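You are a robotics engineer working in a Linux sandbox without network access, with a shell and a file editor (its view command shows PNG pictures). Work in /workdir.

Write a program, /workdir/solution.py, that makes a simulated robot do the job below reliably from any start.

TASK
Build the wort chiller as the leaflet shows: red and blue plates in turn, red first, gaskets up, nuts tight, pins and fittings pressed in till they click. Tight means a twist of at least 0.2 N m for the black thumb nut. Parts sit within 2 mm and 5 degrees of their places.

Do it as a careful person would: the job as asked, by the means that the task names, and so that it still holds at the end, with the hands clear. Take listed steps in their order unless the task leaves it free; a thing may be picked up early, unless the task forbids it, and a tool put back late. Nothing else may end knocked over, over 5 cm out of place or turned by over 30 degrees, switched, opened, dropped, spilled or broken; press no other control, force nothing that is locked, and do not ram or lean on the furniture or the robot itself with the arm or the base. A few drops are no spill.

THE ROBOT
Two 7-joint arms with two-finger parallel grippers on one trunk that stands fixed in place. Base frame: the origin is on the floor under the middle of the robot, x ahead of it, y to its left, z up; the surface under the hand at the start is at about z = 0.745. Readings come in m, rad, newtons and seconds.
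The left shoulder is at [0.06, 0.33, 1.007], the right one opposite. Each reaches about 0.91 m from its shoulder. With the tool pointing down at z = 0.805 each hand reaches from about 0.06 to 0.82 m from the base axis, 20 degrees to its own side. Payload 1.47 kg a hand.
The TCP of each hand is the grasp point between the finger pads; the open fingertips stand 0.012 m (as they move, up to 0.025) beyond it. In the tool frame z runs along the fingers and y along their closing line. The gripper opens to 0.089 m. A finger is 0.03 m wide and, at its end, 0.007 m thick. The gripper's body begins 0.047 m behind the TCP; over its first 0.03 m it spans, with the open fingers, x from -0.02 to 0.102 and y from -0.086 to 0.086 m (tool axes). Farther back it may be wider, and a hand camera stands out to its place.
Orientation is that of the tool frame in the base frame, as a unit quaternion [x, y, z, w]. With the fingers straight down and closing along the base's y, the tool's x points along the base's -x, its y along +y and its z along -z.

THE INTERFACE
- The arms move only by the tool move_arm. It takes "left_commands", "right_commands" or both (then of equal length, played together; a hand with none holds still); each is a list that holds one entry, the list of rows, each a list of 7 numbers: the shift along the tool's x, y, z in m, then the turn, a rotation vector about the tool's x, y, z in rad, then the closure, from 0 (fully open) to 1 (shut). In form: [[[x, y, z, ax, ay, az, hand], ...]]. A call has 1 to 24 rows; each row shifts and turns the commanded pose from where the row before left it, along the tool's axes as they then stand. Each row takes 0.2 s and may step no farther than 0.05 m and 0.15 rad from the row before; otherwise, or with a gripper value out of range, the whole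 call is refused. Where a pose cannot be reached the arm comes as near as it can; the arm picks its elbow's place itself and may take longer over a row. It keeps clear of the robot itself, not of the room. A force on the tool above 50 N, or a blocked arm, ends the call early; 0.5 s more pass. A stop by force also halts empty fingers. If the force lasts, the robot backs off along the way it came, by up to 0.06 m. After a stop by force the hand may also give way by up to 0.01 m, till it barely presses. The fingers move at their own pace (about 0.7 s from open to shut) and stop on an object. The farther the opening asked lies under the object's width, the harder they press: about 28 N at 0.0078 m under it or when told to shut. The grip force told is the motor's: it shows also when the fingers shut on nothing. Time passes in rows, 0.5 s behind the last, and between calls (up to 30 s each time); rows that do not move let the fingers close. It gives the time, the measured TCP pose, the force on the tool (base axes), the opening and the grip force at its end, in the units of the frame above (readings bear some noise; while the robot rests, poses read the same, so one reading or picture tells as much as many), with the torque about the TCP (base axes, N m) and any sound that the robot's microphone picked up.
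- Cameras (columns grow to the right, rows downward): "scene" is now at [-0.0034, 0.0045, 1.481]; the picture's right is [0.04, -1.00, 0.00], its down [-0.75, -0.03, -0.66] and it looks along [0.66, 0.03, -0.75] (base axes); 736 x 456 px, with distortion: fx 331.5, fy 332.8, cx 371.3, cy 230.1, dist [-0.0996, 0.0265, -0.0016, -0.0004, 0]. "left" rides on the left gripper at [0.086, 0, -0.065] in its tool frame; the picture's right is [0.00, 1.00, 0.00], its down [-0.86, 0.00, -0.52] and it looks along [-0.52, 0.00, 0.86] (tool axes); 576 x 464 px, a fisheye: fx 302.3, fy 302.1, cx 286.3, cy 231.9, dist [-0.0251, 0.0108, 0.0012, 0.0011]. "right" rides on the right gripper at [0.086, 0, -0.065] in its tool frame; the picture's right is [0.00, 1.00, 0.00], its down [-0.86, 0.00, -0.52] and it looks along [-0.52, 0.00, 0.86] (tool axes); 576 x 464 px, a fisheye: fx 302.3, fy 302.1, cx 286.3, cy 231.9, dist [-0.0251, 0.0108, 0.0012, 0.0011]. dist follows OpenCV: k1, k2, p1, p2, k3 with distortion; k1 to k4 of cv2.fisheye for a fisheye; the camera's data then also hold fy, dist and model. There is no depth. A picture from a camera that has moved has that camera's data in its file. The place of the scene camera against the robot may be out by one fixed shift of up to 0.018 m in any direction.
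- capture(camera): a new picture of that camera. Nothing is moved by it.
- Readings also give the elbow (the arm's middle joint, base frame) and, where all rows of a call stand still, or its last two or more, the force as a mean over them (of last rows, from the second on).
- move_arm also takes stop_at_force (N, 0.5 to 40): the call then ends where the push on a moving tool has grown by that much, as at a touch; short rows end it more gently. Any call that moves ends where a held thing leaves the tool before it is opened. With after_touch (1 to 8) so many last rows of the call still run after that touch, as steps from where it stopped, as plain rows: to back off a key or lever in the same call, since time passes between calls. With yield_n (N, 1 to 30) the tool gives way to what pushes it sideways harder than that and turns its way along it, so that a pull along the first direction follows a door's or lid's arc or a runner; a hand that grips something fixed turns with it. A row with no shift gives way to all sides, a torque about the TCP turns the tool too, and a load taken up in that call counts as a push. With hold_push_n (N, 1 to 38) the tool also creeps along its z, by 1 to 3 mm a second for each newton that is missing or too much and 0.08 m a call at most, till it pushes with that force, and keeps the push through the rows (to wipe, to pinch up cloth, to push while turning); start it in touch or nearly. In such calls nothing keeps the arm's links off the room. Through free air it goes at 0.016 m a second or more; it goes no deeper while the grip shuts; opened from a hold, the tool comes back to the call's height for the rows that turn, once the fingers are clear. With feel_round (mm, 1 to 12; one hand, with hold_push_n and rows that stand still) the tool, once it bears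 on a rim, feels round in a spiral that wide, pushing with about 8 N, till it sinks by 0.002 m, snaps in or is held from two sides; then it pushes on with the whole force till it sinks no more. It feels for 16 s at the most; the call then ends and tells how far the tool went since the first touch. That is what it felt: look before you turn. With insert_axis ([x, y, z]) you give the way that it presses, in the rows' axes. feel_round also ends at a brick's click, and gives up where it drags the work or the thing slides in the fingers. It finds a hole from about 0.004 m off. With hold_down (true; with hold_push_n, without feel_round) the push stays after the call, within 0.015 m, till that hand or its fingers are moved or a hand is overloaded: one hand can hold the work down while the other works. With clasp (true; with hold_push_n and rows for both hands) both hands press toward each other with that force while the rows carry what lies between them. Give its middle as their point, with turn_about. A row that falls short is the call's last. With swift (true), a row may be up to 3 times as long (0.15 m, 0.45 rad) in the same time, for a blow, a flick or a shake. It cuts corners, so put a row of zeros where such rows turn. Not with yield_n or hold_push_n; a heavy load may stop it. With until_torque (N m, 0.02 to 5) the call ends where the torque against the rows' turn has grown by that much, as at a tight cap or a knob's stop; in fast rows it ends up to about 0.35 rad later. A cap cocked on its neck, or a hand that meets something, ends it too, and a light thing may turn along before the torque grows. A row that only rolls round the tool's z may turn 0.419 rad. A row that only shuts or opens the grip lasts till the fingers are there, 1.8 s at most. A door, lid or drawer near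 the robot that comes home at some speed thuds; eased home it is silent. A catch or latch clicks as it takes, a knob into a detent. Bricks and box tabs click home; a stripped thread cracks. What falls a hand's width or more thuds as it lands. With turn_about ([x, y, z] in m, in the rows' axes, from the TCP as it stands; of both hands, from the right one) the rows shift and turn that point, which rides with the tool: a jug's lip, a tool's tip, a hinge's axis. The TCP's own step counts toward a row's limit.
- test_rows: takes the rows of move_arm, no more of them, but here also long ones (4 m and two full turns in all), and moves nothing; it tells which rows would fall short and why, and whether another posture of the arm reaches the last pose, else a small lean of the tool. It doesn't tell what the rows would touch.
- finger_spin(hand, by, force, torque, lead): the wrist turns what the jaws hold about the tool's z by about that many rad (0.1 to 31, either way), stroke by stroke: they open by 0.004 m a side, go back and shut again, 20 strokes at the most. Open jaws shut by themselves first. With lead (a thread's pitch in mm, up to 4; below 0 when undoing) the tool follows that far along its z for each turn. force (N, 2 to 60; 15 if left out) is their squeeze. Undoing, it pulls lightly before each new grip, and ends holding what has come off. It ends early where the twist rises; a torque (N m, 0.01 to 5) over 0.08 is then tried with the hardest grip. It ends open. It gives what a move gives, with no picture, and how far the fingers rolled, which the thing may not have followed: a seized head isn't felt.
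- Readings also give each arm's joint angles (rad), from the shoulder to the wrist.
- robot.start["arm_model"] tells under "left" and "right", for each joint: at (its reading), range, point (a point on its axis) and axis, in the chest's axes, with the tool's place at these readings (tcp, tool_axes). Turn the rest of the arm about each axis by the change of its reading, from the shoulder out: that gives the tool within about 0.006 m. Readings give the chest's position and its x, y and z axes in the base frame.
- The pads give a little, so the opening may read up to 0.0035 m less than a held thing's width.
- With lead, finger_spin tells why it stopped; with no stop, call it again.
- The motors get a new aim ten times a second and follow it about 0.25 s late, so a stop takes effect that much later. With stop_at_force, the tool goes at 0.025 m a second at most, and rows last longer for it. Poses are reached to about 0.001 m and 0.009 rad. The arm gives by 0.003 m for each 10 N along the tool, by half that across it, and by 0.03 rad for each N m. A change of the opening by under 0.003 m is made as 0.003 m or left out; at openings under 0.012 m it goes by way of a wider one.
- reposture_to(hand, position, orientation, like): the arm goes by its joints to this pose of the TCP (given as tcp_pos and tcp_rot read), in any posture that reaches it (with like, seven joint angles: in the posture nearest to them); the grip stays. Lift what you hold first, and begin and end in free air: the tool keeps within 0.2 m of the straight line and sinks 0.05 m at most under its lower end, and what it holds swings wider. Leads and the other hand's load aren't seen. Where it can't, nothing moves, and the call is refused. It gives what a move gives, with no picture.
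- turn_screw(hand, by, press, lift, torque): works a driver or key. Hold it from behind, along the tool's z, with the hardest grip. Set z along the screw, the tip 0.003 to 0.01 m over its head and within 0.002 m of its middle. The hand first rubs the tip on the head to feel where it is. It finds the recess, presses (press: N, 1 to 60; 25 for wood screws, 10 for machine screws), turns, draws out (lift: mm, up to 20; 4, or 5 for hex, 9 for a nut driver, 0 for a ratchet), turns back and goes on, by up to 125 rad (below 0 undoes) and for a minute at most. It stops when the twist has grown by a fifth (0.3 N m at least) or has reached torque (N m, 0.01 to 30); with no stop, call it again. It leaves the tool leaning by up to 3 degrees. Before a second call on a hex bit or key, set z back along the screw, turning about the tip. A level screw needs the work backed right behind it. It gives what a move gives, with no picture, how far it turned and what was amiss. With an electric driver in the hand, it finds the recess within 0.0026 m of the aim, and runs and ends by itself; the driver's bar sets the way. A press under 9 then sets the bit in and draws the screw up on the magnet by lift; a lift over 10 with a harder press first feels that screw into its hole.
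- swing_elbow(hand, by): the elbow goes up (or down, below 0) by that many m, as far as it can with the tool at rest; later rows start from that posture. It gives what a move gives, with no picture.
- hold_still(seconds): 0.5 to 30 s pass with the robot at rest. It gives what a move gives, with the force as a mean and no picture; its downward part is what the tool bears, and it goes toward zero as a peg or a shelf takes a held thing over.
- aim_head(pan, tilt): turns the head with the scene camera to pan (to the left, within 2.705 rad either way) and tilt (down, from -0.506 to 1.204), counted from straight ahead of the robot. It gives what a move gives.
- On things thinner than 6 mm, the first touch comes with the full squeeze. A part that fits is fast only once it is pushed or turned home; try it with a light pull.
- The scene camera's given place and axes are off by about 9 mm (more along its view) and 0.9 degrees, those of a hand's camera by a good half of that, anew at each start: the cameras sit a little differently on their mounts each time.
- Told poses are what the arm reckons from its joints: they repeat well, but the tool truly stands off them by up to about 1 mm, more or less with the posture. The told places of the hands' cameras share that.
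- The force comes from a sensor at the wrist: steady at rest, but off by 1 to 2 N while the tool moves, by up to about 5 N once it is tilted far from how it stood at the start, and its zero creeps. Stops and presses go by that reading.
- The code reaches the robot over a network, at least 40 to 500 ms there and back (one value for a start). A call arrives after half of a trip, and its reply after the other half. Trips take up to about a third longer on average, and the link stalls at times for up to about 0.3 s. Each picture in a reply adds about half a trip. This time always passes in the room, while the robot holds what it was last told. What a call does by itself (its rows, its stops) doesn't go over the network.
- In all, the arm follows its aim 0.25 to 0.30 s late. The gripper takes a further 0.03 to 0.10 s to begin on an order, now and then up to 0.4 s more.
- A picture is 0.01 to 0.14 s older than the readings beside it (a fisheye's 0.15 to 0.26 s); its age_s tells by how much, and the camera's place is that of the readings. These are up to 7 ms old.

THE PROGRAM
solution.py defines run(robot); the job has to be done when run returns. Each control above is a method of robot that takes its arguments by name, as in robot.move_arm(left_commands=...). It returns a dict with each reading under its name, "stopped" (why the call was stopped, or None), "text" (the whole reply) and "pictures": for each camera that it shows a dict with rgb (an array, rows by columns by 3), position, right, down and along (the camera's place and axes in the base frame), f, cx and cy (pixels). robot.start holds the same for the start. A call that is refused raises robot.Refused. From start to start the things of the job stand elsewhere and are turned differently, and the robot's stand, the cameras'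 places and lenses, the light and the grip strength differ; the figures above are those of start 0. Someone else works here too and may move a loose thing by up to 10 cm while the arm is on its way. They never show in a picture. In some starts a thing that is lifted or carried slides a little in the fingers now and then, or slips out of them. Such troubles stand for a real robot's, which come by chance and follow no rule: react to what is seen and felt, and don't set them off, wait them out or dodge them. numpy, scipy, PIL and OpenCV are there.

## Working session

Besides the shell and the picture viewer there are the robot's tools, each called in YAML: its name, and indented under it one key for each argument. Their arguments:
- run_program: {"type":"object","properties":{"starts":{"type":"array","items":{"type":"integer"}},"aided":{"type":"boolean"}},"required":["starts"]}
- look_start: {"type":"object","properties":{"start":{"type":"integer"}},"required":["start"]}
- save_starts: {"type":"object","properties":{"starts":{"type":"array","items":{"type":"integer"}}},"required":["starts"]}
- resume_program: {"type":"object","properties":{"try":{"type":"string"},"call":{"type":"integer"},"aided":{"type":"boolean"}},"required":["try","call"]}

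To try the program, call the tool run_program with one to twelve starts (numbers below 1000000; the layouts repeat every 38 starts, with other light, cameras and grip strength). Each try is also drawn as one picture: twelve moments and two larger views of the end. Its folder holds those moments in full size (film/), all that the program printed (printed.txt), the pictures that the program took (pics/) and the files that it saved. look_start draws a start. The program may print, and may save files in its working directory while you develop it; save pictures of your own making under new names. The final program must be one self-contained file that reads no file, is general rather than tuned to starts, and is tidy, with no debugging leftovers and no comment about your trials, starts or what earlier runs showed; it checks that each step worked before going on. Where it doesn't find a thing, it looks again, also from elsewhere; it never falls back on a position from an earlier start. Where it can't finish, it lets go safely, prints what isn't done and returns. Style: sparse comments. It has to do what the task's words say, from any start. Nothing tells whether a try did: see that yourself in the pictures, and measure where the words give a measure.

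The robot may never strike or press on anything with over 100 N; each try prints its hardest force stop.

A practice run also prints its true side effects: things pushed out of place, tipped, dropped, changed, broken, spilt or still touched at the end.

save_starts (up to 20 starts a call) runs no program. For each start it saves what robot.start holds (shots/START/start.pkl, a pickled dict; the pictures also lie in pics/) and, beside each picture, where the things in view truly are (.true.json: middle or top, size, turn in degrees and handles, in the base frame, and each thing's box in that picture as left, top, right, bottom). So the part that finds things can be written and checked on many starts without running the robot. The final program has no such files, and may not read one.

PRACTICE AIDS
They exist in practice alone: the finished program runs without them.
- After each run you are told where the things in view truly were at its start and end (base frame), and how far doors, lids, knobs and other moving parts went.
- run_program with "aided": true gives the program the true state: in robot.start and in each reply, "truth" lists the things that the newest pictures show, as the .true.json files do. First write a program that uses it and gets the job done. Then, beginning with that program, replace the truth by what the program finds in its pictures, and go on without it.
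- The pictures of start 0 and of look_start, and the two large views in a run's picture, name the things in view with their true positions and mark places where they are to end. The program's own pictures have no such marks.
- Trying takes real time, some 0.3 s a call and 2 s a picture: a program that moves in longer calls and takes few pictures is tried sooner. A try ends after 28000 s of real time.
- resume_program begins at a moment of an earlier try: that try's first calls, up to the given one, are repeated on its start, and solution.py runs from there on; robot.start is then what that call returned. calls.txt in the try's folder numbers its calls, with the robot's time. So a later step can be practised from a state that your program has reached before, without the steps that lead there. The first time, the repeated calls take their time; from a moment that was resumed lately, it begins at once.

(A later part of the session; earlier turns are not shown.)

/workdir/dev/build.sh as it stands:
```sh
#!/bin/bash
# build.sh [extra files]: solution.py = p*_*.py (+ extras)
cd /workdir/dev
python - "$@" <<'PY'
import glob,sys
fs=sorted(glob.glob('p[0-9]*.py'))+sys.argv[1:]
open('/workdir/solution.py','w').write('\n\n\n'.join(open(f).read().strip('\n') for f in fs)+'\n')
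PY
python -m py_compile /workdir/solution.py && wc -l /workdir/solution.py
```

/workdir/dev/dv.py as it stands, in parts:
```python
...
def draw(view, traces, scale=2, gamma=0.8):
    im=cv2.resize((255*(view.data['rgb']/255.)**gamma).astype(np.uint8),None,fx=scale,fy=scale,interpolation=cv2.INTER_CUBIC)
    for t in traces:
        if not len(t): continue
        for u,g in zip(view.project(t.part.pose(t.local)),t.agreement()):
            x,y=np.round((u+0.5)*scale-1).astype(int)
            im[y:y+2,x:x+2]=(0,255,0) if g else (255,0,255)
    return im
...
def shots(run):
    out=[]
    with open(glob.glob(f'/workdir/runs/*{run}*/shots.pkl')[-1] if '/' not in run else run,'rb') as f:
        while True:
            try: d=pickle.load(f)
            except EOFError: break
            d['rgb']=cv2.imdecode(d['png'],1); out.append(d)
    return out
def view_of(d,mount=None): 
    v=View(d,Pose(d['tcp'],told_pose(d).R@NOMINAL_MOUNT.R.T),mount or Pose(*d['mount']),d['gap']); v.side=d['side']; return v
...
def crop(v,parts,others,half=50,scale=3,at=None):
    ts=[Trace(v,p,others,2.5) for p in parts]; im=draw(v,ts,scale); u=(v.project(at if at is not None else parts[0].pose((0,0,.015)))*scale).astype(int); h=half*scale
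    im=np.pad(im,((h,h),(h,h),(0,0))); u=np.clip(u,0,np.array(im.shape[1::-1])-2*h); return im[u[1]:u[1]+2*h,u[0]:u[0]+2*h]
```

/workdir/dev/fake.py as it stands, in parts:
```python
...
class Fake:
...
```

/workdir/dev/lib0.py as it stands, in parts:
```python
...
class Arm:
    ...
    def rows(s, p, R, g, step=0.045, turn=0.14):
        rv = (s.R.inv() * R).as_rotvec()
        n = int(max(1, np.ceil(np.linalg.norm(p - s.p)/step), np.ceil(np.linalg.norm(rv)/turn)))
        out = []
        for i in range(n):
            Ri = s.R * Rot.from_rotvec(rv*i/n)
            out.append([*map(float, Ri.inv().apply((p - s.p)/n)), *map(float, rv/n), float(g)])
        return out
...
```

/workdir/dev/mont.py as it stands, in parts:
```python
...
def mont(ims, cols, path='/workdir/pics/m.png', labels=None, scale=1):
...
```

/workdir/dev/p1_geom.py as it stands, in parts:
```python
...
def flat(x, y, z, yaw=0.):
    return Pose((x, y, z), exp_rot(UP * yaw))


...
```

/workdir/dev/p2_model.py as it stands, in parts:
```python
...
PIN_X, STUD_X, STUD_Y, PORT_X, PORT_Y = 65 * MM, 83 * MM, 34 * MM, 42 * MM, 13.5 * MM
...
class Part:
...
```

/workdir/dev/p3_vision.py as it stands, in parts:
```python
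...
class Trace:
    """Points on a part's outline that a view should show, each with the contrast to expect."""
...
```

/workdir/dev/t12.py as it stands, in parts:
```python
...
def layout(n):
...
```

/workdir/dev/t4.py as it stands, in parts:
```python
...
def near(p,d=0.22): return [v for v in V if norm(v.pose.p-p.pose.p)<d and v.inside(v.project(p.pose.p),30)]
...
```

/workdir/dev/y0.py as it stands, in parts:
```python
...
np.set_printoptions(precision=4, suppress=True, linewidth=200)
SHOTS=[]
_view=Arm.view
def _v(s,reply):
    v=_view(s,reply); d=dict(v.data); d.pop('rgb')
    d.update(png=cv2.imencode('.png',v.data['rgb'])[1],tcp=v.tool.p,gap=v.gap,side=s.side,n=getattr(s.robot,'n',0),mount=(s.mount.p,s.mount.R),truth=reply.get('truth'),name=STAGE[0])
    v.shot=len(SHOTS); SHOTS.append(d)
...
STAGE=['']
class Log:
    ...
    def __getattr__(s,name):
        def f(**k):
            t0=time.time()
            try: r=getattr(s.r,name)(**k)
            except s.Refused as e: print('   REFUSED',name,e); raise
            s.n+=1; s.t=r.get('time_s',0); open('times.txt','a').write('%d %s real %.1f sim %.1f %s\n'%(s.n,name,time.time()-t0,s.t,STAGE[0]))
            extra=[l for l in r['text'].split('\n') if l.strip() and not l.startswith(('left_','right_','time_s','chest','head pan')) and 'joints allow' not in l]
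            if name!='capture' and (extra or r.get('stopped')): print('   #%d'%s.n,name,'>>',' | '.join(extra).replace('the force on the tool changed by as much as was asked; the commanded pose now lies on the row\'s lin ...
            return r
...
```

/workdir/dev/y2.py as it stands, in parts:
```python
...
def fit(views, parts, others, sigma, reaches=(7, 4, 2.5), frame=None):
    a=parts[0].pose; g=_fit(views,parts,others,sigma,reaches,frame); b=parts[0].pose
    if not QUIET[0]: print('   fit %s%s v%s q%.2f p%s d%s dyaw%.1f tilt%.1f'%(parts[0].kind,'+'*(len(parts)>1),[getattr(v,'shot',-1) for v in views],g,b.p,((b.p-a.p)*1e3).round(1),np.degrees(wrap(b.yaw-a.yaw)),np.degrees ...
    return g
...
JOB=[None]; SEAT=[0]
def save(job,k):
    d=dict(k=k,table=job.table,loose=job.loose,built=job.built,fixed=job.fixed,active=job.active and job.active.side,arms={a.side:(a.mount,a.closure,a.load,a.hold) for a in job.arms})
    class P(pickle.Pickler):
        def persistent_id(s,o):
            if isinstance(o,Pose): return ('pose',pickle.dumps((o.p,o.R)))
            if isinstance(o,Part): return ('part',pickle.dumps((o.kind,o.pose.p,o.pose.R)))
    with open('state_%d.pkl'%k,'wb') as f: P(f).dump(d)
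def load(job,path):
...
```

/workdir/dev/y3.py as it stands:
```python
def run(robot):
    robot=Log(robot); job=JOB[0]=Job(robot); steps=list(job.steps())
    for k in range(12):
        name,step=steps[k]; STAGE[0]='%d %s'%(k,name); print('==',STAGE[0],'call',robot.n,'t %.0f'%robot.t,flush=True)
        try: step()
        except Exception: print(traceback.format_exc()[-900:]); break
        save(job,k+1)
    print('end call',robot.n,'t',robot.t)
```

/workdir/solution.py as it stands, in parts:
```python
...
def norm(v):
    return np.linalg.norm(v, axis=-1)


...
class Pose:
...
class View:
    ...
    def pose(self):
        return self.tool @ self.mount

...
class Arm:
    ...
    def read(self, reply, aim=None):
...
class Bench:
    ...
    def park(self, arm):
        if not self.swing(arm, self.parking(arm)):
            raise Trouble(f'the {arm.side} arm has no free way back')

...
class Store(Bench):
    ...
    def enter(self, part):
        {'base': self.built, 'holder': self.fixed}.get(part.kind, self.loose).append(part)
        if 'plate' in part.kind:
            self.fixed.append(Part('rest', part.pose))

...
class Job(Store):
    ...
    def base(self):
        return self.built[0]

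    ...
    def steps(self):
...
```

run_program:
  starts: [76,87,97,94]
  aided: true

```text
start 76: the program ran to its end; ended at 68 s after 37 calls; force stops 0; side effects: none; picture: runs/015_start76/film.png
truly, at the start (base frame, m): chiller base middle [0.676, 0.007, 0.789], turned -75.0 degrees; red chiller plate middle [0.774, 0.213, 0.762], turned 5.0 degrees; blue chiller plate middle [0.597, -0.16, 0.762], turned 1.0 degrees; red chiller plate middle [0.76, 0.383, 0.762], turned 5.0 degrees; blue chiller plate middle [0.767, 0.298, 0.762], turned 5.0 degrees; red chiller plate middle [0.6, -0.33, 0.762], turned 1.0 degrees; blue chiller plate middle [0.602, -0.415, 0.762], turned 1.0 degrees; red chiller plate middle [0.598, -0.245, 0.762], turned 1.0 degrees; blue chiller plate middle [0.754, 0.467, 0.762], turned 5.0 degrees; chiller cover plate middle [0.783, -0.25, 0.762], turned -96.0 degrees; brass guide pin middle [0.625, 0.329, 0.779], turned -88.0 degrees; brass guide pin middle [0.627, 0.274, 0.779], turned -88.0 degrees; black thumb nut middle [0.562, 0.339, 0.753], turned -92.0 degrees; black thumb nut middle [0.563, 0.263, 0.753], turned -113.0 degrees; black thumb nut middle [0.538, 0.097, 0.753], turned -91.0 degrees; black thumb nut middle [0.582, 0.149, 0.753], turned -84.0 degrees
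truly, at the end (base frame, m): chiller base middle [0.676, 0.007, 0.789], turned -75.0 degrees; red chiller plate middle [0.774, 0.213, 0.762], turned 5.0 degrees; blue chiller plate middle [0.597, -0.16, 0.762], turned 1.0 degrees; red chiller plate middle [0.76, 0.383, 0.762], turned 5.0 degrees; blue chiller plate middle [0.767, 0.298, 0.762], turned 5.0 degrees; red chiller plate middle [0.6, -0.33, 0.762], turned 1.0 degrees; blue chiller plate middle [0.602, -0.415, 0.762], turned 1.0 degrees; red chiller plate middle [0.598, -0.245, 0.762], turned 1.0 degrees; blue chiller plate middle [0.754, 0.467, 0.762], turned 5.0 degrees; chiller cover plate middle [0.783, -0.25, 0.762], turned -96.0 degrees; brass guide pin middle [0.625, 0.329, 0.779], turned -88.0 degrees; brass guide pin middle [0.627, 0.274, 0.779], turned -88.0 degrees; black thumb nut middle [0.562, 0.339, 0.753], turned -92.0 degrees; black thumb nut middle [0.563, 0.263, 0.753], turned -113.0 degrees; black thumb nut middle [0.538, 0.097, 0.753], turned -91.0 degrees; black thumb nut middle [0.582, 0.149, 0.753], turned -84.0 degrees
== 0 finding the parts call 0 t 0
== 1 a guide pin call 37 t 0
in
    arm, seat = self.fetch(kind, seat)
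                ~~~~~~~~~~^^^^^^^^^^^^
  File "solution.py", line 1324, in f
    r=old(s,*a,**k); after(s,r,*a,**k); return r
  File "solution.py", line 1068, in fetch
    arm, part, hold, turned = self.plan(kind, seat)
                              ~~~~~~~~~^^^^^^^^^^^^
  File "solution.py", line 1324, in f
    r=old(s,*a,**k); after(s,r,*a,**k); return r
                     ~~~~~^^^^^^^^^^^^
  File "solution.py", line 1336, in <lambda>
    spy(Job,'plan',lambda s,r,*a: print('   plan',r[0].side,r[1].kind,r[1].pose.p,'lean %.0f cant %.0f'%(np.degrees(np.arcsin(np.hypot(*r[2].R[2,:1]))),np.degrees(np.arcsin(r[2].R[2,1])))))
                                                                                                                              ~~~~~~~~^^^^^^^^^^^^^^^
TypeError: hypot() takes from 2 to 3 positional arguments but 1 were given

end call 37 t 0

start 87: the program ran to its end; ended at 66 s after 41 calls; force stops 0; side effects: none; picture: runs/015_start87/film.png
truly, at the start (base frame, m): chiller base middle [0.488, -0.484, 0.789], turned -98.0 degrees; red chiller plate middle [0.674, -0.394, 0.762], turned -45.0 degrees; blue chiller plate middle [0.336, -0.569, 0.762], turned -50.0 degrees; red chiller plate middle [0.795, -0.275, 0.762], turned -45.0 degrees; blue chiller plate middle [0.735, -0.335, 0.762], turned -45.0 degrees; red chiller plate middle [0.206, -0.678, 0.762], turned -50.0 degrees; blue chiller plate middle [0.141, -0.733, 0.762], turned -50.0 degrees; red chiller plate middle [0.271, -0.624, 0.762], turned -50.0 degrees; blue chiller plate middle [0.856, -0.215, 0.762], turned -45.0 degrees; chiller cover plate middle [0.366, -0.748, 0.762], turned -138.0 degrees; brass guide pin middle [0.639, -0.257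, 0.779], turned -143.0 degrees; brass guide pin middle [0.595, -0.291, 0.779], turned -143.0 degrees; black thumb nut middle [0.62, -0.153, 0.753], turned -151.0 degrees; black thumb nut middle [0.666, -0.208, 0.753], turned -126.0 degrees; black thumb nut middle [0.551, -0.229, 0.753], turned -141.0 degrees; black thumb nut middle [0.507, -0.262, 0.753], turned -103.0 degrees
truly, at the end (base frame, m): chiller base middle [0.488, -0.484, 0.789], turned -98.0 degrees; red chiller plate middle [0.674, -0.394, 0.762], turned -45.0 degrees; blue chiller plate middle [0.336, -0.569, 0.762], turned -50.0 degrees; red chiller plate middle [0.795, -0.275, 0.762], turned -45.0 degrees; blue chiller plate middle [0.735, -0.335, 0.762], turned -45.0 degrees; red chiller plate middle [0.206, -0.678, 0.762], turned -50.0 degrees; blue chiller plate middle [0.141, -0.733, 0.762], turned -50.0 degrees; red chiller plate middle [0.271, -0.624, 0.762], turned -50.0 degrees; blue chiller plate middle [0.856, -0.215, 0.762], turned -45.0 degrees; chiller cover plate middle [0.366, -0.748, 0.762], turned -138.0 degrees; brass guide pin middle [0.639, -0.257, 0.779], turned -143.0 degrees; brass guide pin middle [0.595, -0.291, 0.779], turned -143.0 degrees; black thumb nut middle [0.62, -0.153, 0.753], turned -151.0 degrees; black thumb nut middle [0.666, -0.208, 0.753], turned -126.0 degrees; black thumb nut middle [0.551, -0.229, 0.753], turned -141.0 degrees; black thumb nut middle [0.507, -0.262, 0.753], turned -103.0 degrees
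== 0 finding the parts call 0 t 0
== 1 a guide pin call 41 t 0
in
    arm, seat = self.fetch(kind, seat)
                ~~~~~~~~~~^^^^^^^^^^^^
  File "solution.py", line 1324, in f
    r=old(s,*a,**k); after(s,r,*a,**k); return r
  File "solution.py", line 1068, in fetch
    arm, part, hold, turned = self.plan(kind, seat)
                              ~~~~~~~~~^^^^^^^^^^^^
  File "solution.py", line 1324, in f
    r=old(s,*a,**k); after(s,r,*a,**k); return r
                     ~~~~~^^^^^^^^^^^^
  File "solution.py", line 1336, in <lambda>
    spy(Job,'plan',lambda s,r,*a: print('   plan',r[0].side,r[1].kind,r[1].pose.p,'lean %.0f cant %.0f'%(np.degrees(np.arcsin(np.hypot(*r[2].R[2,:1]))),np.degrees(np.arcsin(r[2].R[2,1])))))
                                                                                                                              ~~~~~~~~^^^^^^^^^^^^^^^
TypeError: hypot() takes from 2 to 3 positional arguments but 1 were given

end call 41 t 0

start 97: the program ran to its end; ended at 66 s after 37 calls; force stops 0; side effects: none; picture: runs/015_start97/film.png
truly, at the start (base frame, m): chiller base middle [0.613, 0.0, 0.789], turned -88.0 degrees; red chiller plate middle [0.77, 0.221, 0.762], turned 0.0 degrees; blue chiller plate middle [0.623, -0.174, 0.762], turned 1.0 degrees; red chiller plate middle [0.771, 0.391, 0.762], turned 0.0 degrees; blue chiller plate middle [0.771, 0.306, 0.762], turned 0.0 degrees; red chiller plate middle [0.625, -0.344, 0.762], turned 1.0 degrees; blue chiller plate middle [0.626, -0.428, 0.762], turned 1.0 degrees; red chiller plate middle [0.624, -0.259, 0.762], turned 1.0 degrees; blue chiller plate middle [0.772, 0.476, 0.762], turned 0.0 degrees; chiller cover plate middle [0.81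, -0.134, 0.762], turned -94.0 degrees; brass guide pin middle [0.651, 0.287, 0.779], turned -90.0 degrees; brass guide pin middle [0.652, 0.232, 0.779], turned -90.0 degrees; black thumb nut middle [0.567, 0.348, 0.753], turned -80.0 degrees; black thumb nut middle [0.572, 0.275, 0.753], turned -64.0 degrees; black thumb nut middle [0.562, 0.22, 0.753], turned -89.0 degrees; black thumb nut middle [0.556, 0.172, 0.753], turned -62.0 degrees
truly, at the end (base frame, m): chiller base middle [0.613, 0.0, 0.789], turned -88.0 degrees; red chiller plate middle [0.77, 0.221, 0.762], turned 0.0 degrees; blue chiller plate middle [0.623, -0.174, 0.762], turned 1.0 degrees; red chiller plate middle [0.771, 0.391, 0.762], turned 0.0 degrees; blue chiller plate middle [0.771, 0.306, 0.762], turned 0.0 degrees; red chiller plate middle [0.625, -0.344, 0.762], turned 1.0 degrees; blue chiller plate middle [0.626, -0.428, 0.762], turned 1.0 degrees; red chiller plate middle [0.624, -0.259, 0.762], turned 1.0 degrees; blue chiller plate middle [0.772, 0.476, 0.762], turned 0.0 degrees; chiller cover plate middle [0.81, -0.134, 0.762], turned -94.0 degrees; brass guide pin middle [0.651, 0.287, 0.779], turned -90.0 degrees; brass guide pin middle [0.652, 0.232, 0.779], turned -90.0 degrees; black thumb nut middle [0.567, 0.348, 0.753], turned -80.0 degrees; black thumb nut middle [0.572, 0.275, 0.753], turned -64.0 degrees; black thumb nut middle [0.562, 0.22, 0.753], turned -89.0 degrees; black thumb nut middle [0.556, 0.172, 0.753], turned -62.0 degrees
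== 0 finding the parts call 0 t 0
== 1 a guide pin call 37 t 0
in
    arm, seat = self.fetch(kind, seat)
                ~~~~~~~~~~^^^^^^^^^^^^
  File "solution.py", line 1324, in f
    r=old(s,*a,**k); after(s,r,*a,**k); return r
  File "solution.py", line 1068, in fetch
    arm, part, hold, turned = self.plan(kind, seat)
                              ~~~~~~~~~^^^^^^^^^^^^
  File "solution.py", line 1324, in f
    r=old(s,*a,**k); after(s,r,*a,**k); return r
                     ~~~~~^^^^^^^^^^^^
  File "solution.py", line 1336, in <lambda>
    spy(Job,'plan',lambda s,r,*a: print('   plan',r[0].side,r[1].kind,r[1].pose.p,'lean %.0f cant %.0f'%(np.degrees(np.arcsin(np.hypot(*r[2].R[2,:1]))),np.degrees(np.arcsin(r[2].R[2,1])))))
                                                                                                                              ~~~~~~~~^^^^^^^^^^^^^^^
TypeError: hypot() takes from 2 to 3 positional arguments but 1 were given

end call 37 t 0

start 94: the program ran to its end; ended at 54 s after 37 calls; force stops 0; side effects: none; picture: runs/015_start94/film.png
truly, at the start (base frame, m): chiller base middle [0.663, 0.0, 0.789], turned -53.0 degrees; red chiller plate middle [0.768, 0.195, 0.762], turned 0.0 degrees; blue chiller plate middle [0.617, -0.195, 0.762], turned 0.0 degrees; red chiller plate middle [0.768, 0.365, 0.762], turned 0.0 degrees; blue chiller plate middle [0.768, 0.28, 0.762], turned 0.0 degrees; red chiller plate middle [0.617, -0.365, 0.762], turned 0.0 degrees; blue chiller plate middle [0.616, -0.45, 0.762], turned 0.0 degrees; red chiller plate middle [0.617, -0.28, 0.762], turned 0.0 degrees; blue chiller plate middle [0.768, 0.45, 0.762], turned 0.0 degrees; chiller cover plate middle [0.793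, -0.277, 0.762], turned -93.0 degrees; brass guide pin middle [0.643, 0.269, 0.779], turned -97.0 degrees; brass guide pin middle [0.636, 0.215, 0.779], turned -97.0 degrees; black thumb nut middle [0.57, 0.346, 0.753], turned -84.0 degrees; black thumb nut middle [0.546, 0.303, 0.753], turned -90.0 degrees; black thumb nut middle [0.565, 0.214, 0.753], turned -97.0 degrees; black thumb nut middle [0.572, 0.168, 0.753], turned -83.0 degrees
truly, at the end (base frame, m): chiller base middle [0.663, 0.0, 0.789], turned -53.0 degrees; red chiller plate middle [0.768, 0.195, 0.762], turned 0.0 degrees; blue chiller plate middle [0.617, -0.195, 0.762], turned 0.0 degrees; red chiller plate middle [0.768, 0.365, 0.762], turned 0.0 degrees; blue chiller plate middle [0.768, 0.28, 0.762], turned 0.0 degrees; red chiller plate middle [0.617, -0.365, 0.762], turned 0.0 degrees; blue chiller plate middle [0.616, -0.45, 0.762], turned 0.0 degrees; red chiller plate middle [0.617, -0.28, 0.762], turned 0.0 degrees; blue chiller plate middle [0.768, 0.45, 0.762], turned 0.0 degrees; chiller cover plate middle [0.793, -0.277, 0.762], turned -93.0 degrees; brass guide pin middle [0.643, 0.269, 0.779], turned -97.0 degrees; brass guide pin middle [0.636, 0.215, 0.779], turned -97.0 degrees; black thumb nut middle [0.57, 0.346, 0.753], turned -84.0 degrees; black thumb nut middle [0.546, 0.303, 0.753], turned -90.0 degrees; black thumb nut middle [0.565, 0.214, 0.753], turned -97.0 degrees; black thumb nut middle [0.572, 0.168, 0.753], turned -83.0 degrees
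== 0 finding the parts call 0 t 0
== 1 a guide pin call 37 t 0
in
    arm, seat = self.fetch(kind, seat)
                ~~~~~~~~~~^^^^^^^^^^^^
  File "solution.py", line 1324, in f
    r=old(s,*a,**k); after(s,r,*a,**k); return r
  File "solution.py", line 1068, in fetch
    arm, part, hold, turned = self.plan(kind, seat)
                              ~~~~~~~~~^^^^^^^^^^^^
  File "solution.py", line 1324, in f
    r=old(s,*a,**k); after(s,r,*a,**k); return r
                     ~~~~~^^^^^^^^^^^^
  File "solution.py", line 1336, in <lambda>
    spy(Job,'plan',lambda s,r,*a: print('   plan',r[0].side,r[1].kind,r[1].pose.p,'lean %.0f cant %.0f'%(np.degrees(np.arcsin(np.hypot(*r[2].R[2,:1]))),np.degrees(np.arcsin(r[2].R[2,1])))))
                                                                                                                              ~~~~~~~~^^^^^^^^^^^^^^^
TypeError: hypot() takes from 2 to 3 positional arguments but 1 were given

end call 37 t 0
```

```bash
cd /workdir/dev; python - <<'EOF'
def sub(f,a,b):
    s=open(f).read(); assert s.count(a)==1,(f,a,s.count(a)); open(f,'w').write(s.replace(a,b))
sub('y2.py','np.arcsin(np.hypot(*r[2].R[2,:1]))','np.arcsin(r[2].R[2,0])')
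sub('y0.py',"s.t=r.get('time_s',0)","s.t=r.get('time_s',s.t)")
sub('y0.py',"SHOTS=[]\n","""SHOTS=[]
import builtins
def log(*a,**k):
    with open('log.txt','a') as f: builtins.print(*a,file=f)
""")
import re
for f in ('y0.py','y2.py'):
    s=open(f).read(); s=re.sub(r'(?<![.\w])print\(','log(',s); open(f,'w').write(s)
open('y3.py','w').write('''LAST=12
def run(robot):
    robot=Log(robot); job=JOB[0]=Job(robot); steps=list(job.steps())
    for k in range(LAST):
        name,step=steps[k]; STAGE[0]='%d %s'%(k,name); log('==',STAGE[0],'call',robot.n,'t %.0f'%robot.t)
        try: step()
        except Exception as e: log(traceback.format_exc()); print(STAGE[0],repr(e)); break
        save(job,k+1)
''')
open('dry.py','w').write('''# dry run of solution.py: perfect kinematic robot, fits stubbed
import sys, os
n=int(sys.argv[1])
import t12, fake
from t12 import *
r0,J0=layout(n)
os.makedirs('/tmp/dry',exist_ok=True); os.chdir('/tmp/dry'); os.system('rm -f /tmp/dry/*')
G={'__name__':'solution'}; exec(compile(open('/workdir/solution.py').read(),'solution.py','exec'),G)
P=lambda p: G['Pose'](p.p,p.R)
def survey(s):
    s.table=P(J0.table); s.arms=[a for a in s.arms if a.side in [b.side for b in J0.arms]]
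    for p in J0.things:
        if p.kind!='rest': s.enter(G['Part'](p.kind,P(p.pose)))
    for a in s.arms: s.park(a)
G['Store'].survey=survey; G['_fit']=lambda *a: 1.
if 'LAST' in G: G['LAST']=int(sys.argv[2]) if len(sys.argv)>2 else 25
class R(Fake):
    turned=0
    def move_arm(s,**k):
        side='left' if 'left_commands' in k else 'right'; job=G['JOB'][0]; arm=next(a for a in job.arms if a.side==side); rows=k[side+'_commands'][0]; stop=None; text=''
        assert 1<=len(rows)<=24
        for r in rows: assert norm(np.array(r[:3]))<=.05 and (norm(np.array(r[3:6]))<=.15 or (not any(r[:5]) and abs(r[5])<=.419)) and 0<=r[6]<=1,r
        if arm.load and k.get('stop_at_force'):
            left=arm.load.pose.p[2]-job.base.pose.p[2]-G['SEAT'][0]; d=sum(np.array(r[:3]) for r in rows); k[side+'_commands']=[[[*(d*left/norm(d)),0,0,0,rows[0][6]]]]; stop='force'; text='heard: snap'
        if k.get('until_torque'):
            s.turned+=1
            if s.turned%7==0: stop='torque'
        r=Fake.move_arm(s,**k)
        if rows[-1][6]==1:
            tip=Pose(r[side+'_tcp_pos'],Rotation.from_quat(r[side+'_tcp_rot']).as_matrix())((0,0,.018)); near=arm.load or min((p for p in job.loose+job.built if p.kind.split()[-1] in G['GRIPS']),key=lambda p:norm(p.pose((0,0,G['grip_of'](p)[2]))-tip))
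            if arm.load or norm(near.pose.p-tip)<.04: s.state[side+'_finger_gap']=r[side+'_finger_gap']=G['grip_of'](near)[0]
        r['stopped']=stop; r['text']=text; return r
r=R(n); t0=time.time(); G['run'](r); print('moves',len(r.log),'short',[l for l in r.log if l[0]=='SHORT'][:5],'%.0fs'%(time.time()-t0))
''')
EOF
./build.sh y0.py y2.py y3.py; python dry.py 0; tail -25 /tmp/dry/log.txt | cut -c1-200
```

```text
1370 /workdir/solution.py
1 a guide pin Trouble('a pin could not be picked up')
moves 44 short [] 8s
   fit pin v[11] q1.00 p[0.625 0.329 0.751] d[0. 0. 0.] dyaw0.0 tilt0.0
   take False gap 24.0 F[0. 0. 0.]
   plan left pin [0.625 0.329 0.751] lean 15 cant 0
   fit pin v[12] q1.00 p[0.625 0.329 0.751] d[0. 0. 0.] dyaw0.0 tilt0.0
   fit pin v[13] q1.00 p[0.625 0.329 0.751] d[0. 0. 0.] dyaw0.0 tilt0.0
   fit pin v[14] q1.00 p[0.625 0.329 0.751] d[0. 0. 0.] dyaw0.0 tilt0.0
   take False gap 24.0 F[0. 0. 0.]
   plan left pin [0.625 0.329 0.751] lean 15 cant 0
   fit pin v[15] q1.00 p[0.625 0.329 0.751] d[0. 0. 0.] dyaw0.0 tilt0.0
   fit pin v[16] q1.00 p[0.625 0.329 0.751] d[0. 0. 0.] dyaw0.0 tilt0.0
   fit pin v[17] q1.00 p[0.625 0.329 0.751] d[0. 0. 0.] dyaw0.0 tilt0.0
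   take False gap 24.0 F[0. 0. 0.]
Traceback (most recent call last):
  File "solution.py", line 1368, in run
    try: step()
         ~~~~^^
  File "solution.py", line 1205, in press_in
    arm, seat = self.fetch(kind, seat)
                ~~~~~~~~~~^^^^^^^^^^^^
  File "solution.py", line 1327, in f
    r=old(s,*a,**k); after(s,r,*a,**k); return r
  File "solution.py", line 1073, in fetch
    raise Trouble(f'a {kind} could not be picked up')
solution.Trouble: a pin could not be picked up
```

```bash
cd /workdir/dev; sed -i 's/norm(near.pose.p-tip)<.04/norm(near.pose.p-tip)<.05/' dry.py; python dry.py 0; tail -12 /tmp/dry/log.txt | cut -c1-200;  python dry.py 11; python dry.py 21
```

```text
moves 355 short [] 9s
   lower 10: left -0.0 F[0. 0. 0.] gap 18.0
   fit blue fitting v[83] q1.00 p[0.6782 0.0511 0.813 ] d[0. 0. 0.] dyaw0.0 tilt0.0
== 24 the thermometer call 534 t 0
   plan left thermometer [0.629 0.219 0.774] lean 0 cant 0
   fit thermometer v[84] q1.00 p[0.629 0.219 0.774] d[0. 0. 0.] dyaw0.0 tilt0.0
   fit thermometer v[85] q1.00 p[0.629 0.219 0.774] d[0. 0. 0.] dyaw0.0 tilt0.0
   take True gap 32.0 F[0. 0. 0.]
   fit thermometer v[86] q1.00 p[0.6759 0.007  0.893 ] d[0. 0. 0.] dyaw0.0 tilt0.2
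   fit base+ v[86] q1.00 p[0.676 0.007 0.745] d[0. 0. 0.] dyaw0.0 tilt0.0
   #551 move_arm >> heard: snap
   lower 10: left -0.0 F[0. 0. 0.] gap 32.0
   fit thermometer v[87] q1.00 p[0.676 0.007 0.841] d[0. 0. 0.] dyaw0.0 tilt0.0
moves 346 short [] 7s
moves 355 short [] 7s
```

run_program:
  starts: [76,87,97,94]
  aided: true

```text
start 76: the program ran to its end; ended at 246 s after 145 calls; force stops 0; side effects: pc plate2 is still touched; picture: runs/016_start76/film.png
truly, at the start (base frame, m): chiller base middle [0.676, 0.007, 0.789], turned -75.0 degrees; red chiller plate middle [0.774, 0.213, 0.762], turned 5.0 degrees; blue chiller plate middle [0.597, -0.16, 0.762], turned 1.0 degrees; red chiller plate middle [0.76, 0.383, 0.762], turned 5.0 degrees; blue chiller plate middle [0.767, 0.298, 0.762], turned 5.0 degrees; red chiller plate middle [0.6, -0.33, 0.762], turned 1.0 degrees; blue chiller plate middle [0.602, -0.415, 0.762], turned 1.0 degrees; red chiller plate middle [0.598, -0.245, 0.762], turned 1.0 degrees; blue chiller plate middle [0.754, 0.467, 0.762], turned 5.0 degrees; chiller cover plate middle [0.783, -0.25, 0.762], turned -96.0 degrees; brass guide pin middle [0.625, 0.329, 0.779], turned -88.0 degrees; brass guide pin middle [0.627, 0.274, 0.779], turned -88.0 degrees; black thumb nut middle [0.562, 0.339, 0.753], turned -92.0 degrees; black thumb nut middle [0.563, 0.263, 0.753], turned -113.0 degrees; black thumb nut middle [0.538, 0.097, 0.753], turned -91.0 degrees; black thumb nut middle [0.582, 0.149, 0.753], turned -84.0 degrees
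truly, at the end (base frame, m): chiller base middle [0.676, 0.007, 0.789], turned -75.0 degrees; red chiller plate middle [0.774, 0.213, 0.762], turned 5.0 degrees; blue chiller plate middle [0.597, -0.16, 0.762], turned 1.0 degrees; red chiller plate middle [0.677, 0.007, 0.859], turned -75.0 degrees; blue chiller plate middle [0.767, 0.298, 0.762], turned 5.0 degrees; red chiller plate middle [0.6, -0.33, 0.762], turned 1.0 degrees; blue chiller plate middle [0.602, -0.415, 0.762], turned 1.0 degrees; red chiller plate middle [0.598, -0.245, 0.762], turned 1.0 degrees; blue chiller plate middle [0.754, 0.467, 0.762], turned 5.0 degrees; chiller cover plate middle [0.783, -0.25, 0.762], turned -96.0 degrees; brass guide pin middle [0.66, 0.069, 0.785], turned -90.0 degrees; brass guide pin middle [0.693, -0.057, 0.785], turned -91.0 degrees; black thumb nut middle [0.563, 0.263, 0.753], turned -113.0 degrees; black thumb nut middle [0.538, 0.097, 0.753], turned -91.0 degrees; black thumb nut middle [0.582, 0.149, 0.753], turned -84.0 degrees; wort thermometer middle [0.629, 0.219, 0.767], turned -88.0 degrees
3 plate 1 Trouble('the red plate does not go over the pins')

start 87: the program ran to its end; ended at 417 s after 332 calls; force stops 0; side effects: none; picture: runs/016_start87/film.png
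truly, at the start (base frame, m): chiller base middle [0.488, -0.484, 0.789], turned -98.0 degrees; red chiller plate middle [0.674, -0.394, 0.762], turned -45.0 degrees; blue chiller plate middle [0.336, -0.569, 0.762], turned -50.0 degrees; red chiller plate middle [0.795, -0.275, 0.762], turned -45.0 degrees; blue chiller plate middle [0.735, -0.335, 0.762], turned -45.0 degrees; red chiller plate middle [0.206, -0.678, 0.762], turned -50.0 degrees; blue chiller plate middle [0.141, -0.733, 0.762], turned -50.0 degrees; red chiller plate middle [0.271, -0.624, 0.762], turned -50.0 degrees; blue chiller plate middle [0.856, -0.215, 0.762], turned -45.0 degrees; chiller cover plate middle [0.366, -0.748, 0.762], turned -138.0 degrees; brass guide pin middle [0.639, -0.257, 0.779], turned -143.0 degrees; brass guide pin middle [0.595, -0.291, 0.779], turned -143.0 degrees; black thumb nut middle [0.62, -0.153, 0.753], turned -151.0 degrees; black thumb nut middle [0.666, -0.208, 0.753], turned -126.0 degrees; black thumb nut middle [0.551, -0.229, 0.753], turned -141.0 degrees; black thumb nut middle [0.507, -0.262, 0.753], turned -103.0 degrees
truly, at the end (base frame, m): chiller base middle [0.488, -0.484, 0.789], turned -98.0 degrees; red chiller plate middle [0.489, -0.484, 0.789], turned -98.0 degrees; blue chiller plate middle [0.489, -0.484, 0.776], turned -98.0 degrees; blue chiller plate middle [0.489, -0.484, 0.794], turned -97.0 degrees; red chiller plate middle [0.488, -0.484, 0.771], turned -98.0 degrees; blue chiller plate middle [0.488, -0.485, 0.803], turned -97.0 degrees; chiller cover plate middle [0.488, -0.484, 0.822], turned -98.0 degrees; brass guide pin middle [0.48, -0.549, 0.786], turned -142.0 degrees; brass guide pin middle [0.497, -0.42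, 0.786], turned -142.0 degrees; black thumb nut middle [0.62, -0.153, 0.753], turned -151.0 degrees; black thumb nut middle [0.666, -0.208, 0.753], turned -126.0 degrees; black thumb nut middle [0.551, -0.229, 0.753], turned -141.0 degrees; black thumb nut middle [0.507, -0.262, 0.753], turned -103.0 degrees; red chiller connector middle [0.719, -0.049, 0.762], turned -153.0 degrees; blue chiller connector middle [0.692, -0.1, 0.762], turned -163.0 degrees; blue chiller connector middle [0.753, -0.088, 0.762], turned -104.0 degrees

start 97: the program ran to its end; ended at 544 s after 348 calls; force stops 0; side effects: none; picture: runs/016_start97/film.png
truly, at the start (base frame, m): chiller base middle [0.613, 0.0, 0.789], turned -88.0 degrees; red chiller plate middle [0.77, 0.221, 0.762], turned 0.0 degrees; blue chiller plate middle [0.623, -0.174, 0.762], turned 1.0 degrees; red chiller plate middle [0.771, 0.391, 0.762], turned 0.0 degrees; blue chiller plate middle [0.771, 0.306, 0.762], turned 0.0 degrees; red chiller plate middle [0.625, -0.344, 0.762], turned 1.0 degrees; blue chiller plate middle [0.626, -0.428, 0.762], turned 1.0 degrees; red chiller plate middle [0.624, -0.259, 0.762], turned 1.0 degrees; blue chiller plate middle [0.772, 0.476, 0.762], turned 0.0 degrees; chiller cover plate middle [0.81, -0.134, 0.762], turned -94.0 degrees; brass guide pin middle [0.651, 0.287, 0.779], turned -90.0 degrees; brass guide pin middle [0.652, 0.232, 0.779], turned -90.0 degrees; black thumb nut middle [0.567, 0.348, 0.753], turned -80.0 degrees; black thumb nut middle [0.572, 0.275, 0.753], turned -64.0 degrees; black thumb nut middle [0.562, 0.22, 0.753], turned -89.0 degrees; black thumb nut middle [0.556, 0.172, 0.753], turned -62.0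 degrees
truly, at the end (base frame, m): chiller base middle [0.613, 0.0, 0.789], turned -88.0 degrees; red chiller plate middle [0.614, 0.0, 0.78], turned 92.0 degrees; blue chiller plate middle [0.614, 0.0, 0.794], turned -88.0 degrees; red chiller plate middle [0.614, 0.0, 0.771], turned -88.0 degrees; blue chiller plate middle [0.614, -0.001, 0.776], turned -88.0 degrees; red chiller plate middle [0.614, 0.0, 0.789], turned -88.0 degrees; red chiller plate middle [0.614, 0.0, 0.798], turned -88.0 degrees; blue chiller plate middle [0.613, 0.0, 0.803], turned -88.0 degrees; chiller cover plate middle [0.613, 0.0, 0.822], turned -88.0 degrees; brass guide pin middle [0.611, 0.065, 0.785], turned -88.0 degrees; brass guide pin middle [0.616, -0.065, 0.785], turned -88.0 degrees; black thumb nut middle [0.567, 0.348, 0.753], turned -80.0 degrees; black thumb nut middle [0.572, 0.275, 0.753], turned -64.0 degrees; black thumb nut middle [0.562, 0.22, 0.753], turned -89.0 degrees; black thumb nut middle [0.556, 0.172, 0.753], turned -62.0 degrees; red chiller connector middle [0.579, 0.429, 0.762], turned -123.0 degrees

start 94: the program ran to its end; ended at 191 s after 143 calls; force stops 0; side effects: none; picture: runs/016_start94/film.png
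truly, at the start (base frame, m): chiller base middle [0.663, 0.0, 0.789], turned -53.0 degrees; red chiller plate middle [0.768, 0.195, 0.762], turned 0.0 degrees; blue chiller plate middle [0.617, -0.195, 0.762], turned 0.0 degrees; red chiller plate middle [0.768, 0.365, 0.762], turned 0.0 degrees; blue chiller plate middle [0.768, 0.28, 0.762], turned 0.0 degrees; red chiller plate middle [0.617, -0.365, 0.762], turned 0.0 degrees; blue chiller plate middle [0.616, -0.45, 0.762], turned 0.0 degrees; red chiller plate middle [0.617, -0.28, 0.762], turned 0.0 degrees; blue chiller plate middle [0.768, 0.45, 0.762], turned 0.0 degrees; chiller cover plate middle [0.793, -0.277, 0.762], turned -93.0 degrees; brass guide pin middle [0.643, 0.269, 0.779], turned -97.0 degrees; brass guide pin middle [0.636, 0.215, 0.779], turned -97.0 degrees; black thumb nut middle [0.57, 0.346, 0.753], turned -84.0 degrees; black thumb nut middle [0.546, 0.303, 0.753], turned -90.0 degrees; black thumb nut middle [0.565, 0.214, 0.753], turned -97.0 degrees; black thumb nut middle [0.572, 0.168, 0.753], turned -83.0 degrees
truly, at the end (base frame, m): chiller base middle [0.663, 0.0, 0.789], turned -53.0 degrees; red chiller plate middle [0.768, 0.195, 0.762], turned 0.0 degrees; blue chiller plate middle [0.617, -0.195, 0.762], turned 0.0 degrees; red chiller plate middle [0.663, 0.001, 0.771], turned -53.0 degrees; blue chiller plate middle [0.768, 0.28, 0.762], turned 0.0 degrees; red chiller plate middle [0.617, -0.365, 0.762], turned 0.0 degrees; blue chiller plate middle [0.616, -0.45, 0.762], turned 0.0 degrees; red chiller plate middle [0.617, -0.28, 0.762], turned 0.0 degrees; blue chiller plate middle [0.768, 0.45, 0.762], turned 0.0 degrees; chiller cover plate middle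 [0.793, -0.277, 0.762], turned -93.0 degrees; brass guide pin middle [0.624, 0.052, 0.785], turned -97.0 degrees; brass guide pin middle [0.702, -0.051, 0.785], turned -98.0 degrees; black thumb nut middle [0.57, 0.346, 0.753], turned -84.0 degrees; black thumb nut middle [0.546, 0.303, 0.753], turned -90.0 degrees; black thumb nut middle [0.565, 0.214, 0.753], turned -97.0 degrees; black thumb nut middle [0.572, 0.168, 0.753], turned -83.0 degrees
4 plate 2 Trouble('the blue plate slipped out of the hand')
```

```bash
cd /workdir/runs; cut -c1-190 016_start76/log.txt | head -70
```

```text
== 0 finding the parts call 0 t 0
== 1 a guide pin call 37 t 68
   plan left pin [0.6249 0.3292 0.751 ] lean 0 cant 0
   fit pin v[12] q0.81 p[0.6251 0.3291 0.7508] d[-0.   0.  -0.1] dyaw0.0 tilt0.1
   fit pin v[13] q0.90 p[0.6247 0.3288 0.7507] d[-0.4 -0.4 -0.1] dyaw0.0 tilt0.1
   take True gap 7.7 F[ 0.2 -0.1 -0.6]
   fit pin v[14] q0.94 p[0.6584 0.0696 0.7948] d[-0.8 -0.2  0.2] dyaw-0.0 tilt0.3
   fit base v[14] q0.84 p[0.6758 0.0067 0.7451] d[-0.1 -0.3  0.5] dyaw0.1 tilt0.1
   #55 move_arm >> stopped in row 1 (left hand): FORCE
   lower 10: left 4.5 F[ 0.5 -0.1 -0.2] gap 7.7
   #56 move_arm >> heard: snap | stopped in row 1 (left hand): FORCE
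   lower 20: left -0.9 F[ 0.9  0.3 -1.3] gap 7.7
   fit pin v[15] q0.93 p[0.6593 0.0696 0.7531] d[ 0.3  0.1 -4. ] dyaw-0.0 tilt0.2
== 2 a guide pin call 60 t 115
   plan left pin [0.6273 0.2744 0.7509] lean 15 cant 0
   fit pin v[16] q0.86 p[0.6272 0.2738 0.7509] d[ 0. -0. -0.] dyaw-0.0 tilt0.1
   fit pin v[17] q0.78 p[0.6267 0.2737 0.7508] d[-0.5 -0.  -0.1] dyaw0.0 tilt0.1
   take True gap 7.7 F[ 0.1 -0.3  0. ]
   fit pin v[18] q0.00 p[ 0.6922 -0.0554  0.7951] d[-0.4  1.1 -0. ] dyaw-0.0 tilt1.2
   fit base+ v[18] q0.90 p[0.6755 0.0068 0.7453] d[-0.3  0.1  0.2] dyaw-0.1 tilt0.1
   lower 10: left 2.1 F[-2.3  1.1  6.2] gap 7.7
   #80 move_arm >> heard: snap | stopped in row 1 (left hand): FORCE
   lower 20: left -1.5 F[-2.2 -0.2  1.9] gap 7.7
   fit pin v[19] q0.82 p[ 0.6929 -0.0567  0.7538] d[ 0.7 -0.6 -3.4] dyaw0.0 tilt0.4
== 3 plate 1 call 84 t 153
   plan left red plate [0.7599 0.3832 0.7611] lean 8 cant 0
   fit red plate v[20] q0.99 p[0.7603 0.3828 0.7612] d[0.  0.  0.1] dyaw0.0 tilt0.2
   fit red plate v[21] q0.98 p[0.7602 0.3824 0.7613] d[-0.1 -0.4  0.1] dyaw-0.0 tilt0.1
   take True gap 51.8 F[ 0.1  0.2 -1.5]
   fit red plate v[22] q0.95 p[ 0.5592 -0.0243  0.8558] d[-0.1 -0.  -0.5] dyaw-0.0 tilt0.1
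   fit base+ v[22] q0.88 p[0.6768 0.0075 0.7445] d[ 1.3  0.7 -0.8] dyaw0.0 tilt0.1
   #104 move_arm >> stopped in row 1 (left hand): FORCE
   lower 5: left 43.2 F[-0.2 -0.1 -1.2] gap 51.8
   fit red plate v[23] q0.95 p[ 0.561  -0.0238  0.8554] d[-0.  -0.   0.1] dyaw0.0 tilt0.7
   fit base+ v[23] q0.89 p[0.6772 0.0076 0.7442] d[ 0.4  0.1 -0.3] dyaw-0.0 tilt0.1
   #117 move_arm >> stopped in row 1 (left hand): FORCE
   lower 5: left 44.8 F[-0.2  0.3  0. ] gap 51.8
   fit red plate v[24] q0.95 p[ 0.5612 -0.0227  0.8557] d[0.  0.  0.2] dyaw0.0 tilt0.1
   fit base+ v[24] q0.89 p[0.6769 0.0076 0.7442] d[-0.3 -0.1 -0. ] dyaw0.0 tilt0.1
   #130 move_arm >> stopped in row 1 (left hand): FORCE
   lower 5: left 44.6 F[ 0.4  0.1 -1.2] gap 51.8
   fit red plate v[25] q0.94 p[ 0.5606 -0.0231  0.8554] d[ 0.  -0.   0.1] dyaw-0.0 tilt0.9
   fit base+ v[25] q0.91 p[0.6768 0.0076 0.7441] d[-0.1  0.  -0.1] dyaw0.0 tilt0.1
   #144 move_arm >> stopped in row 1 (left hand): FORCE
   lower 5: left 44.8 F[ 0.4  0.2 -0.5] gap 51.8
Traceback (most recent call last):
  File "solution.py", line 1368, in run
    try: step()
         ~~~~^^
  File "solution.py", line 1179, in stack
    raise Trouble(f'the {kind} does not go over the pins')
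<run_path>.Trouble: the red plate does not go over the pins
```

```bash
cd /workdir/runs; cut -c1-260 016_start94/log.txt | sed -n '/== 3/,$p' | head -40; tail -12 016_start94/calls.txt | cut -c1-200
```

```text
== 3 plate 1 call 89 t 130
   plan left red plate [0.7678 0.365  0.7602] lean 8 cant 0
   fit red plate v[20] q0.99 p[0.768  0.3651 0.7603] d[-0.  0.  0.] dyaw0.0 tilt0.1
   fit red plate v[21] q0.96 p[0.7679 0.3651 0.7605] d[-0.1  0.1  0.2] dyaw0.0 tilt0.1
   take True gap 52.0 F[ 0.3 -0.1 -1.9]
   fit red plate v[22] q0.90 p[0.7426 0.0615 0.8552] d[ 0.  -0.1 -0.2] dyaw-0.1 tilt0.2
   fit base+ v[22] q0.81 p[0.6626 0.0008 0.7444] d[-0.1 -0.4 -0.2] dyaw0.1 tilt0.2
   #114 move_arm >> stopped in row 1 (left hand): FORCE
   lower 5: left 42.6 F[ 0.3 -0.2 -1.5] gap 52.0
   fit red plate v[23] q0.89 p[0.7427 0.0616 0.8556] d[ 0. -0. -0.] dyaw-0.0 tilt1.1
   fit base+ v[23] q0.82 p[0.6626 0.0008 0.7443] d[-0.1  0.  -0.1] dyaw0.0 tilt0.2
   #128 move_arm >> stopped in row 2 (left hand): FORCE
   lower 5: left 3.1 F[-0.2  0.3  1.3] gap 52.0
   fit red plate v[24] q0.99 p[0.6632 0.001  0.7689] d[0.6 0.2 0.6] dyaw0.0 tilt0.1
   fit base+ v[24] q0.85 p[0.6628 0.0012 0.7436] d[ 0.2  0.4 -0.7] dyaw0.1 tilt0.3
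== 4 plate 2 call 132 t 178
   plan left blue plate [0.7679 0.2802 0.7602] lean 8 cant 0
   fit blue plate v[25] q0.99 p[0.768  0.2803 0.7605] d[0.  0.  0.1] dyaw0.0 tilt0.1
   fit blue plate v[26] q0.97 p[0.7678 0.2801 0.7604] d[-0.1 -0.1 -0.1] dyaw-0.0 tilt0.0
   #143 move_arm >> heard: thud | stopped in row 2 (left hand): the held thing left the tool; the commanded pose is now the measured one
Traceback (most recent call last):
  File "solution.py", line 1368, in run
    try: step()
         ~~~~^^
  File "solution.py", line 1167, in stack
    arm, seat = self.fetch(kind, flat(0, 0, BASE_H + level * PLATE_H))
                ~~~~~~~~~~^^^^^^^^^^^^^^^^^^^^^^^^^^^^^^^^^^^^^^^^^^^^
  File "solution.py", line 1327, in f
    r=old(s,*a,**k); after(s,r,*a,**k); return r
  File "solution.py", line 1069, in fetch
    if self.approach(arm, part, hold) and self.take(arm, part, hold):
                                          ~~~~~~~~~^^^^^^^^^^^^^^^^^
  File "solution.py", line 1327, in f
    r=old(s,*a,**k); after(s,r,*a,**k); return r
  File "solution.py", line 1100, in take
    self.check_load(arm)
    ~~~~~~~~~~~~~~~^^^^^
  File "solution.py", line 1109, in check_load
    raise Trouble(f'the {arm.load.kind} slipped out of the hand')
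<run_path>.Trouble: the blue plate slipped out of the hand
132 178.0 s capture
133 179.6 s reposture_to
134 181.0 s move_arm
135 182.1 s hold_still
136 182.2 s capture
137 183.4 s move_arm
138 184.5 s hold_still
139 184.6 s capture
140 186.5 s move_arm
141 188.5 s move_arm
142 189.8 s move_arm
143 191.4 s move_arm
```

View /workdir/runs/016_start94/film.png

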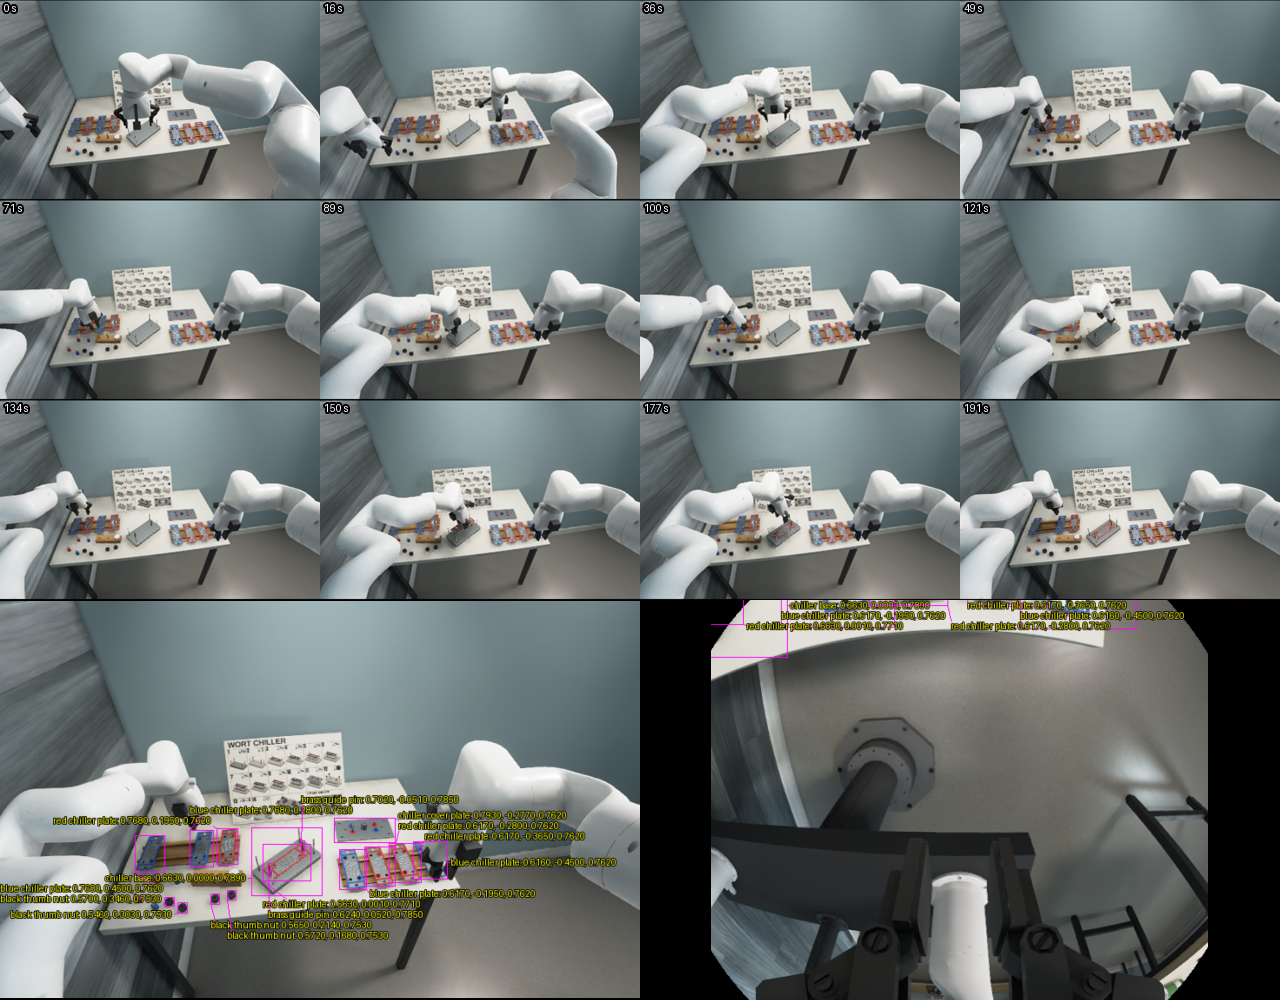

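```bash
cd /workdir/dev; cat > t15.py <<'EOF'
from dv import *
S=shots('016_start76'); B=Part('base',flat(.676,.007,.745,np.radians(-75)))
pins=[Part('pin',B.pose@flat(k*PIN_X,0,.012)) for k in (1,-1)]
ims=[]
for i,p in ((15,pins[1]),(19,pins[0]),(22,pins[0]),(22,pins[1])):
    v=view_of(S[i]); B.pose=flat(.676,.007,.745,np.radians(-75)); q=fit([v],[B],[B]+pins,(3,3,.8,.15,.15,2)); print(i,q,B.pose.p,np.degrees(B.pose.yaw))
    for k,x in zip((1,-1),pins): x.pose=B.pose@flat(k*PIN_X,0,.012)
    ims.append(crop(v,[p,B],[B]+pins,45,4,p.pose((0,0,.035))))
mont(ims,4)
v=view_of(S[22]); cv2.imwrite('/workdir/pics/m2.png',draw(v,[Trace(v,p,[B]+pins) for p in [B]+pins],2)[...,::-1])
print([t for t in S[22]['truth'] if 'pin' in t['name'] or 'base' in t['name']])
EOF
python t15.py
```

```text
15 0.7956730769230769 [0.676 0.007 0.745] -75.06805451709737
19 0.8904761904761904 [0.676 0.007 0.745] -75.2392744965268
22 0.916 [0.677 0.008 0.744] -75.1452467059352
22 0.9153846153846154 [0.677 0.008 0.744] -75.15007165997113
[{'name': 'chiller base', 'centre': [0.676, 0.007, 0.789], 'size': [0.2, 0.1, 0.089], 'yaw': -75.0, 'tilt': 0, 'foot_top_z': [0.745, 0.834]}, {'name': 'brass guide pin', 'centre': [0.66, 0.07, 0.785], 'size': [0.008, 0.008, 0.056], 'yaw': -90.0, 'tilt': 2, 'foot_top_z': [0.757, 0.813]}, {'name': 'brass guide pin', 'centre': [0.693, -0.057, 0.785], 'size': [0.008, 0.008, 0.056], 'yaw': -91.0, 'tilt': 3, 'foot_top_z': [0.757, 0.813]}]
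```

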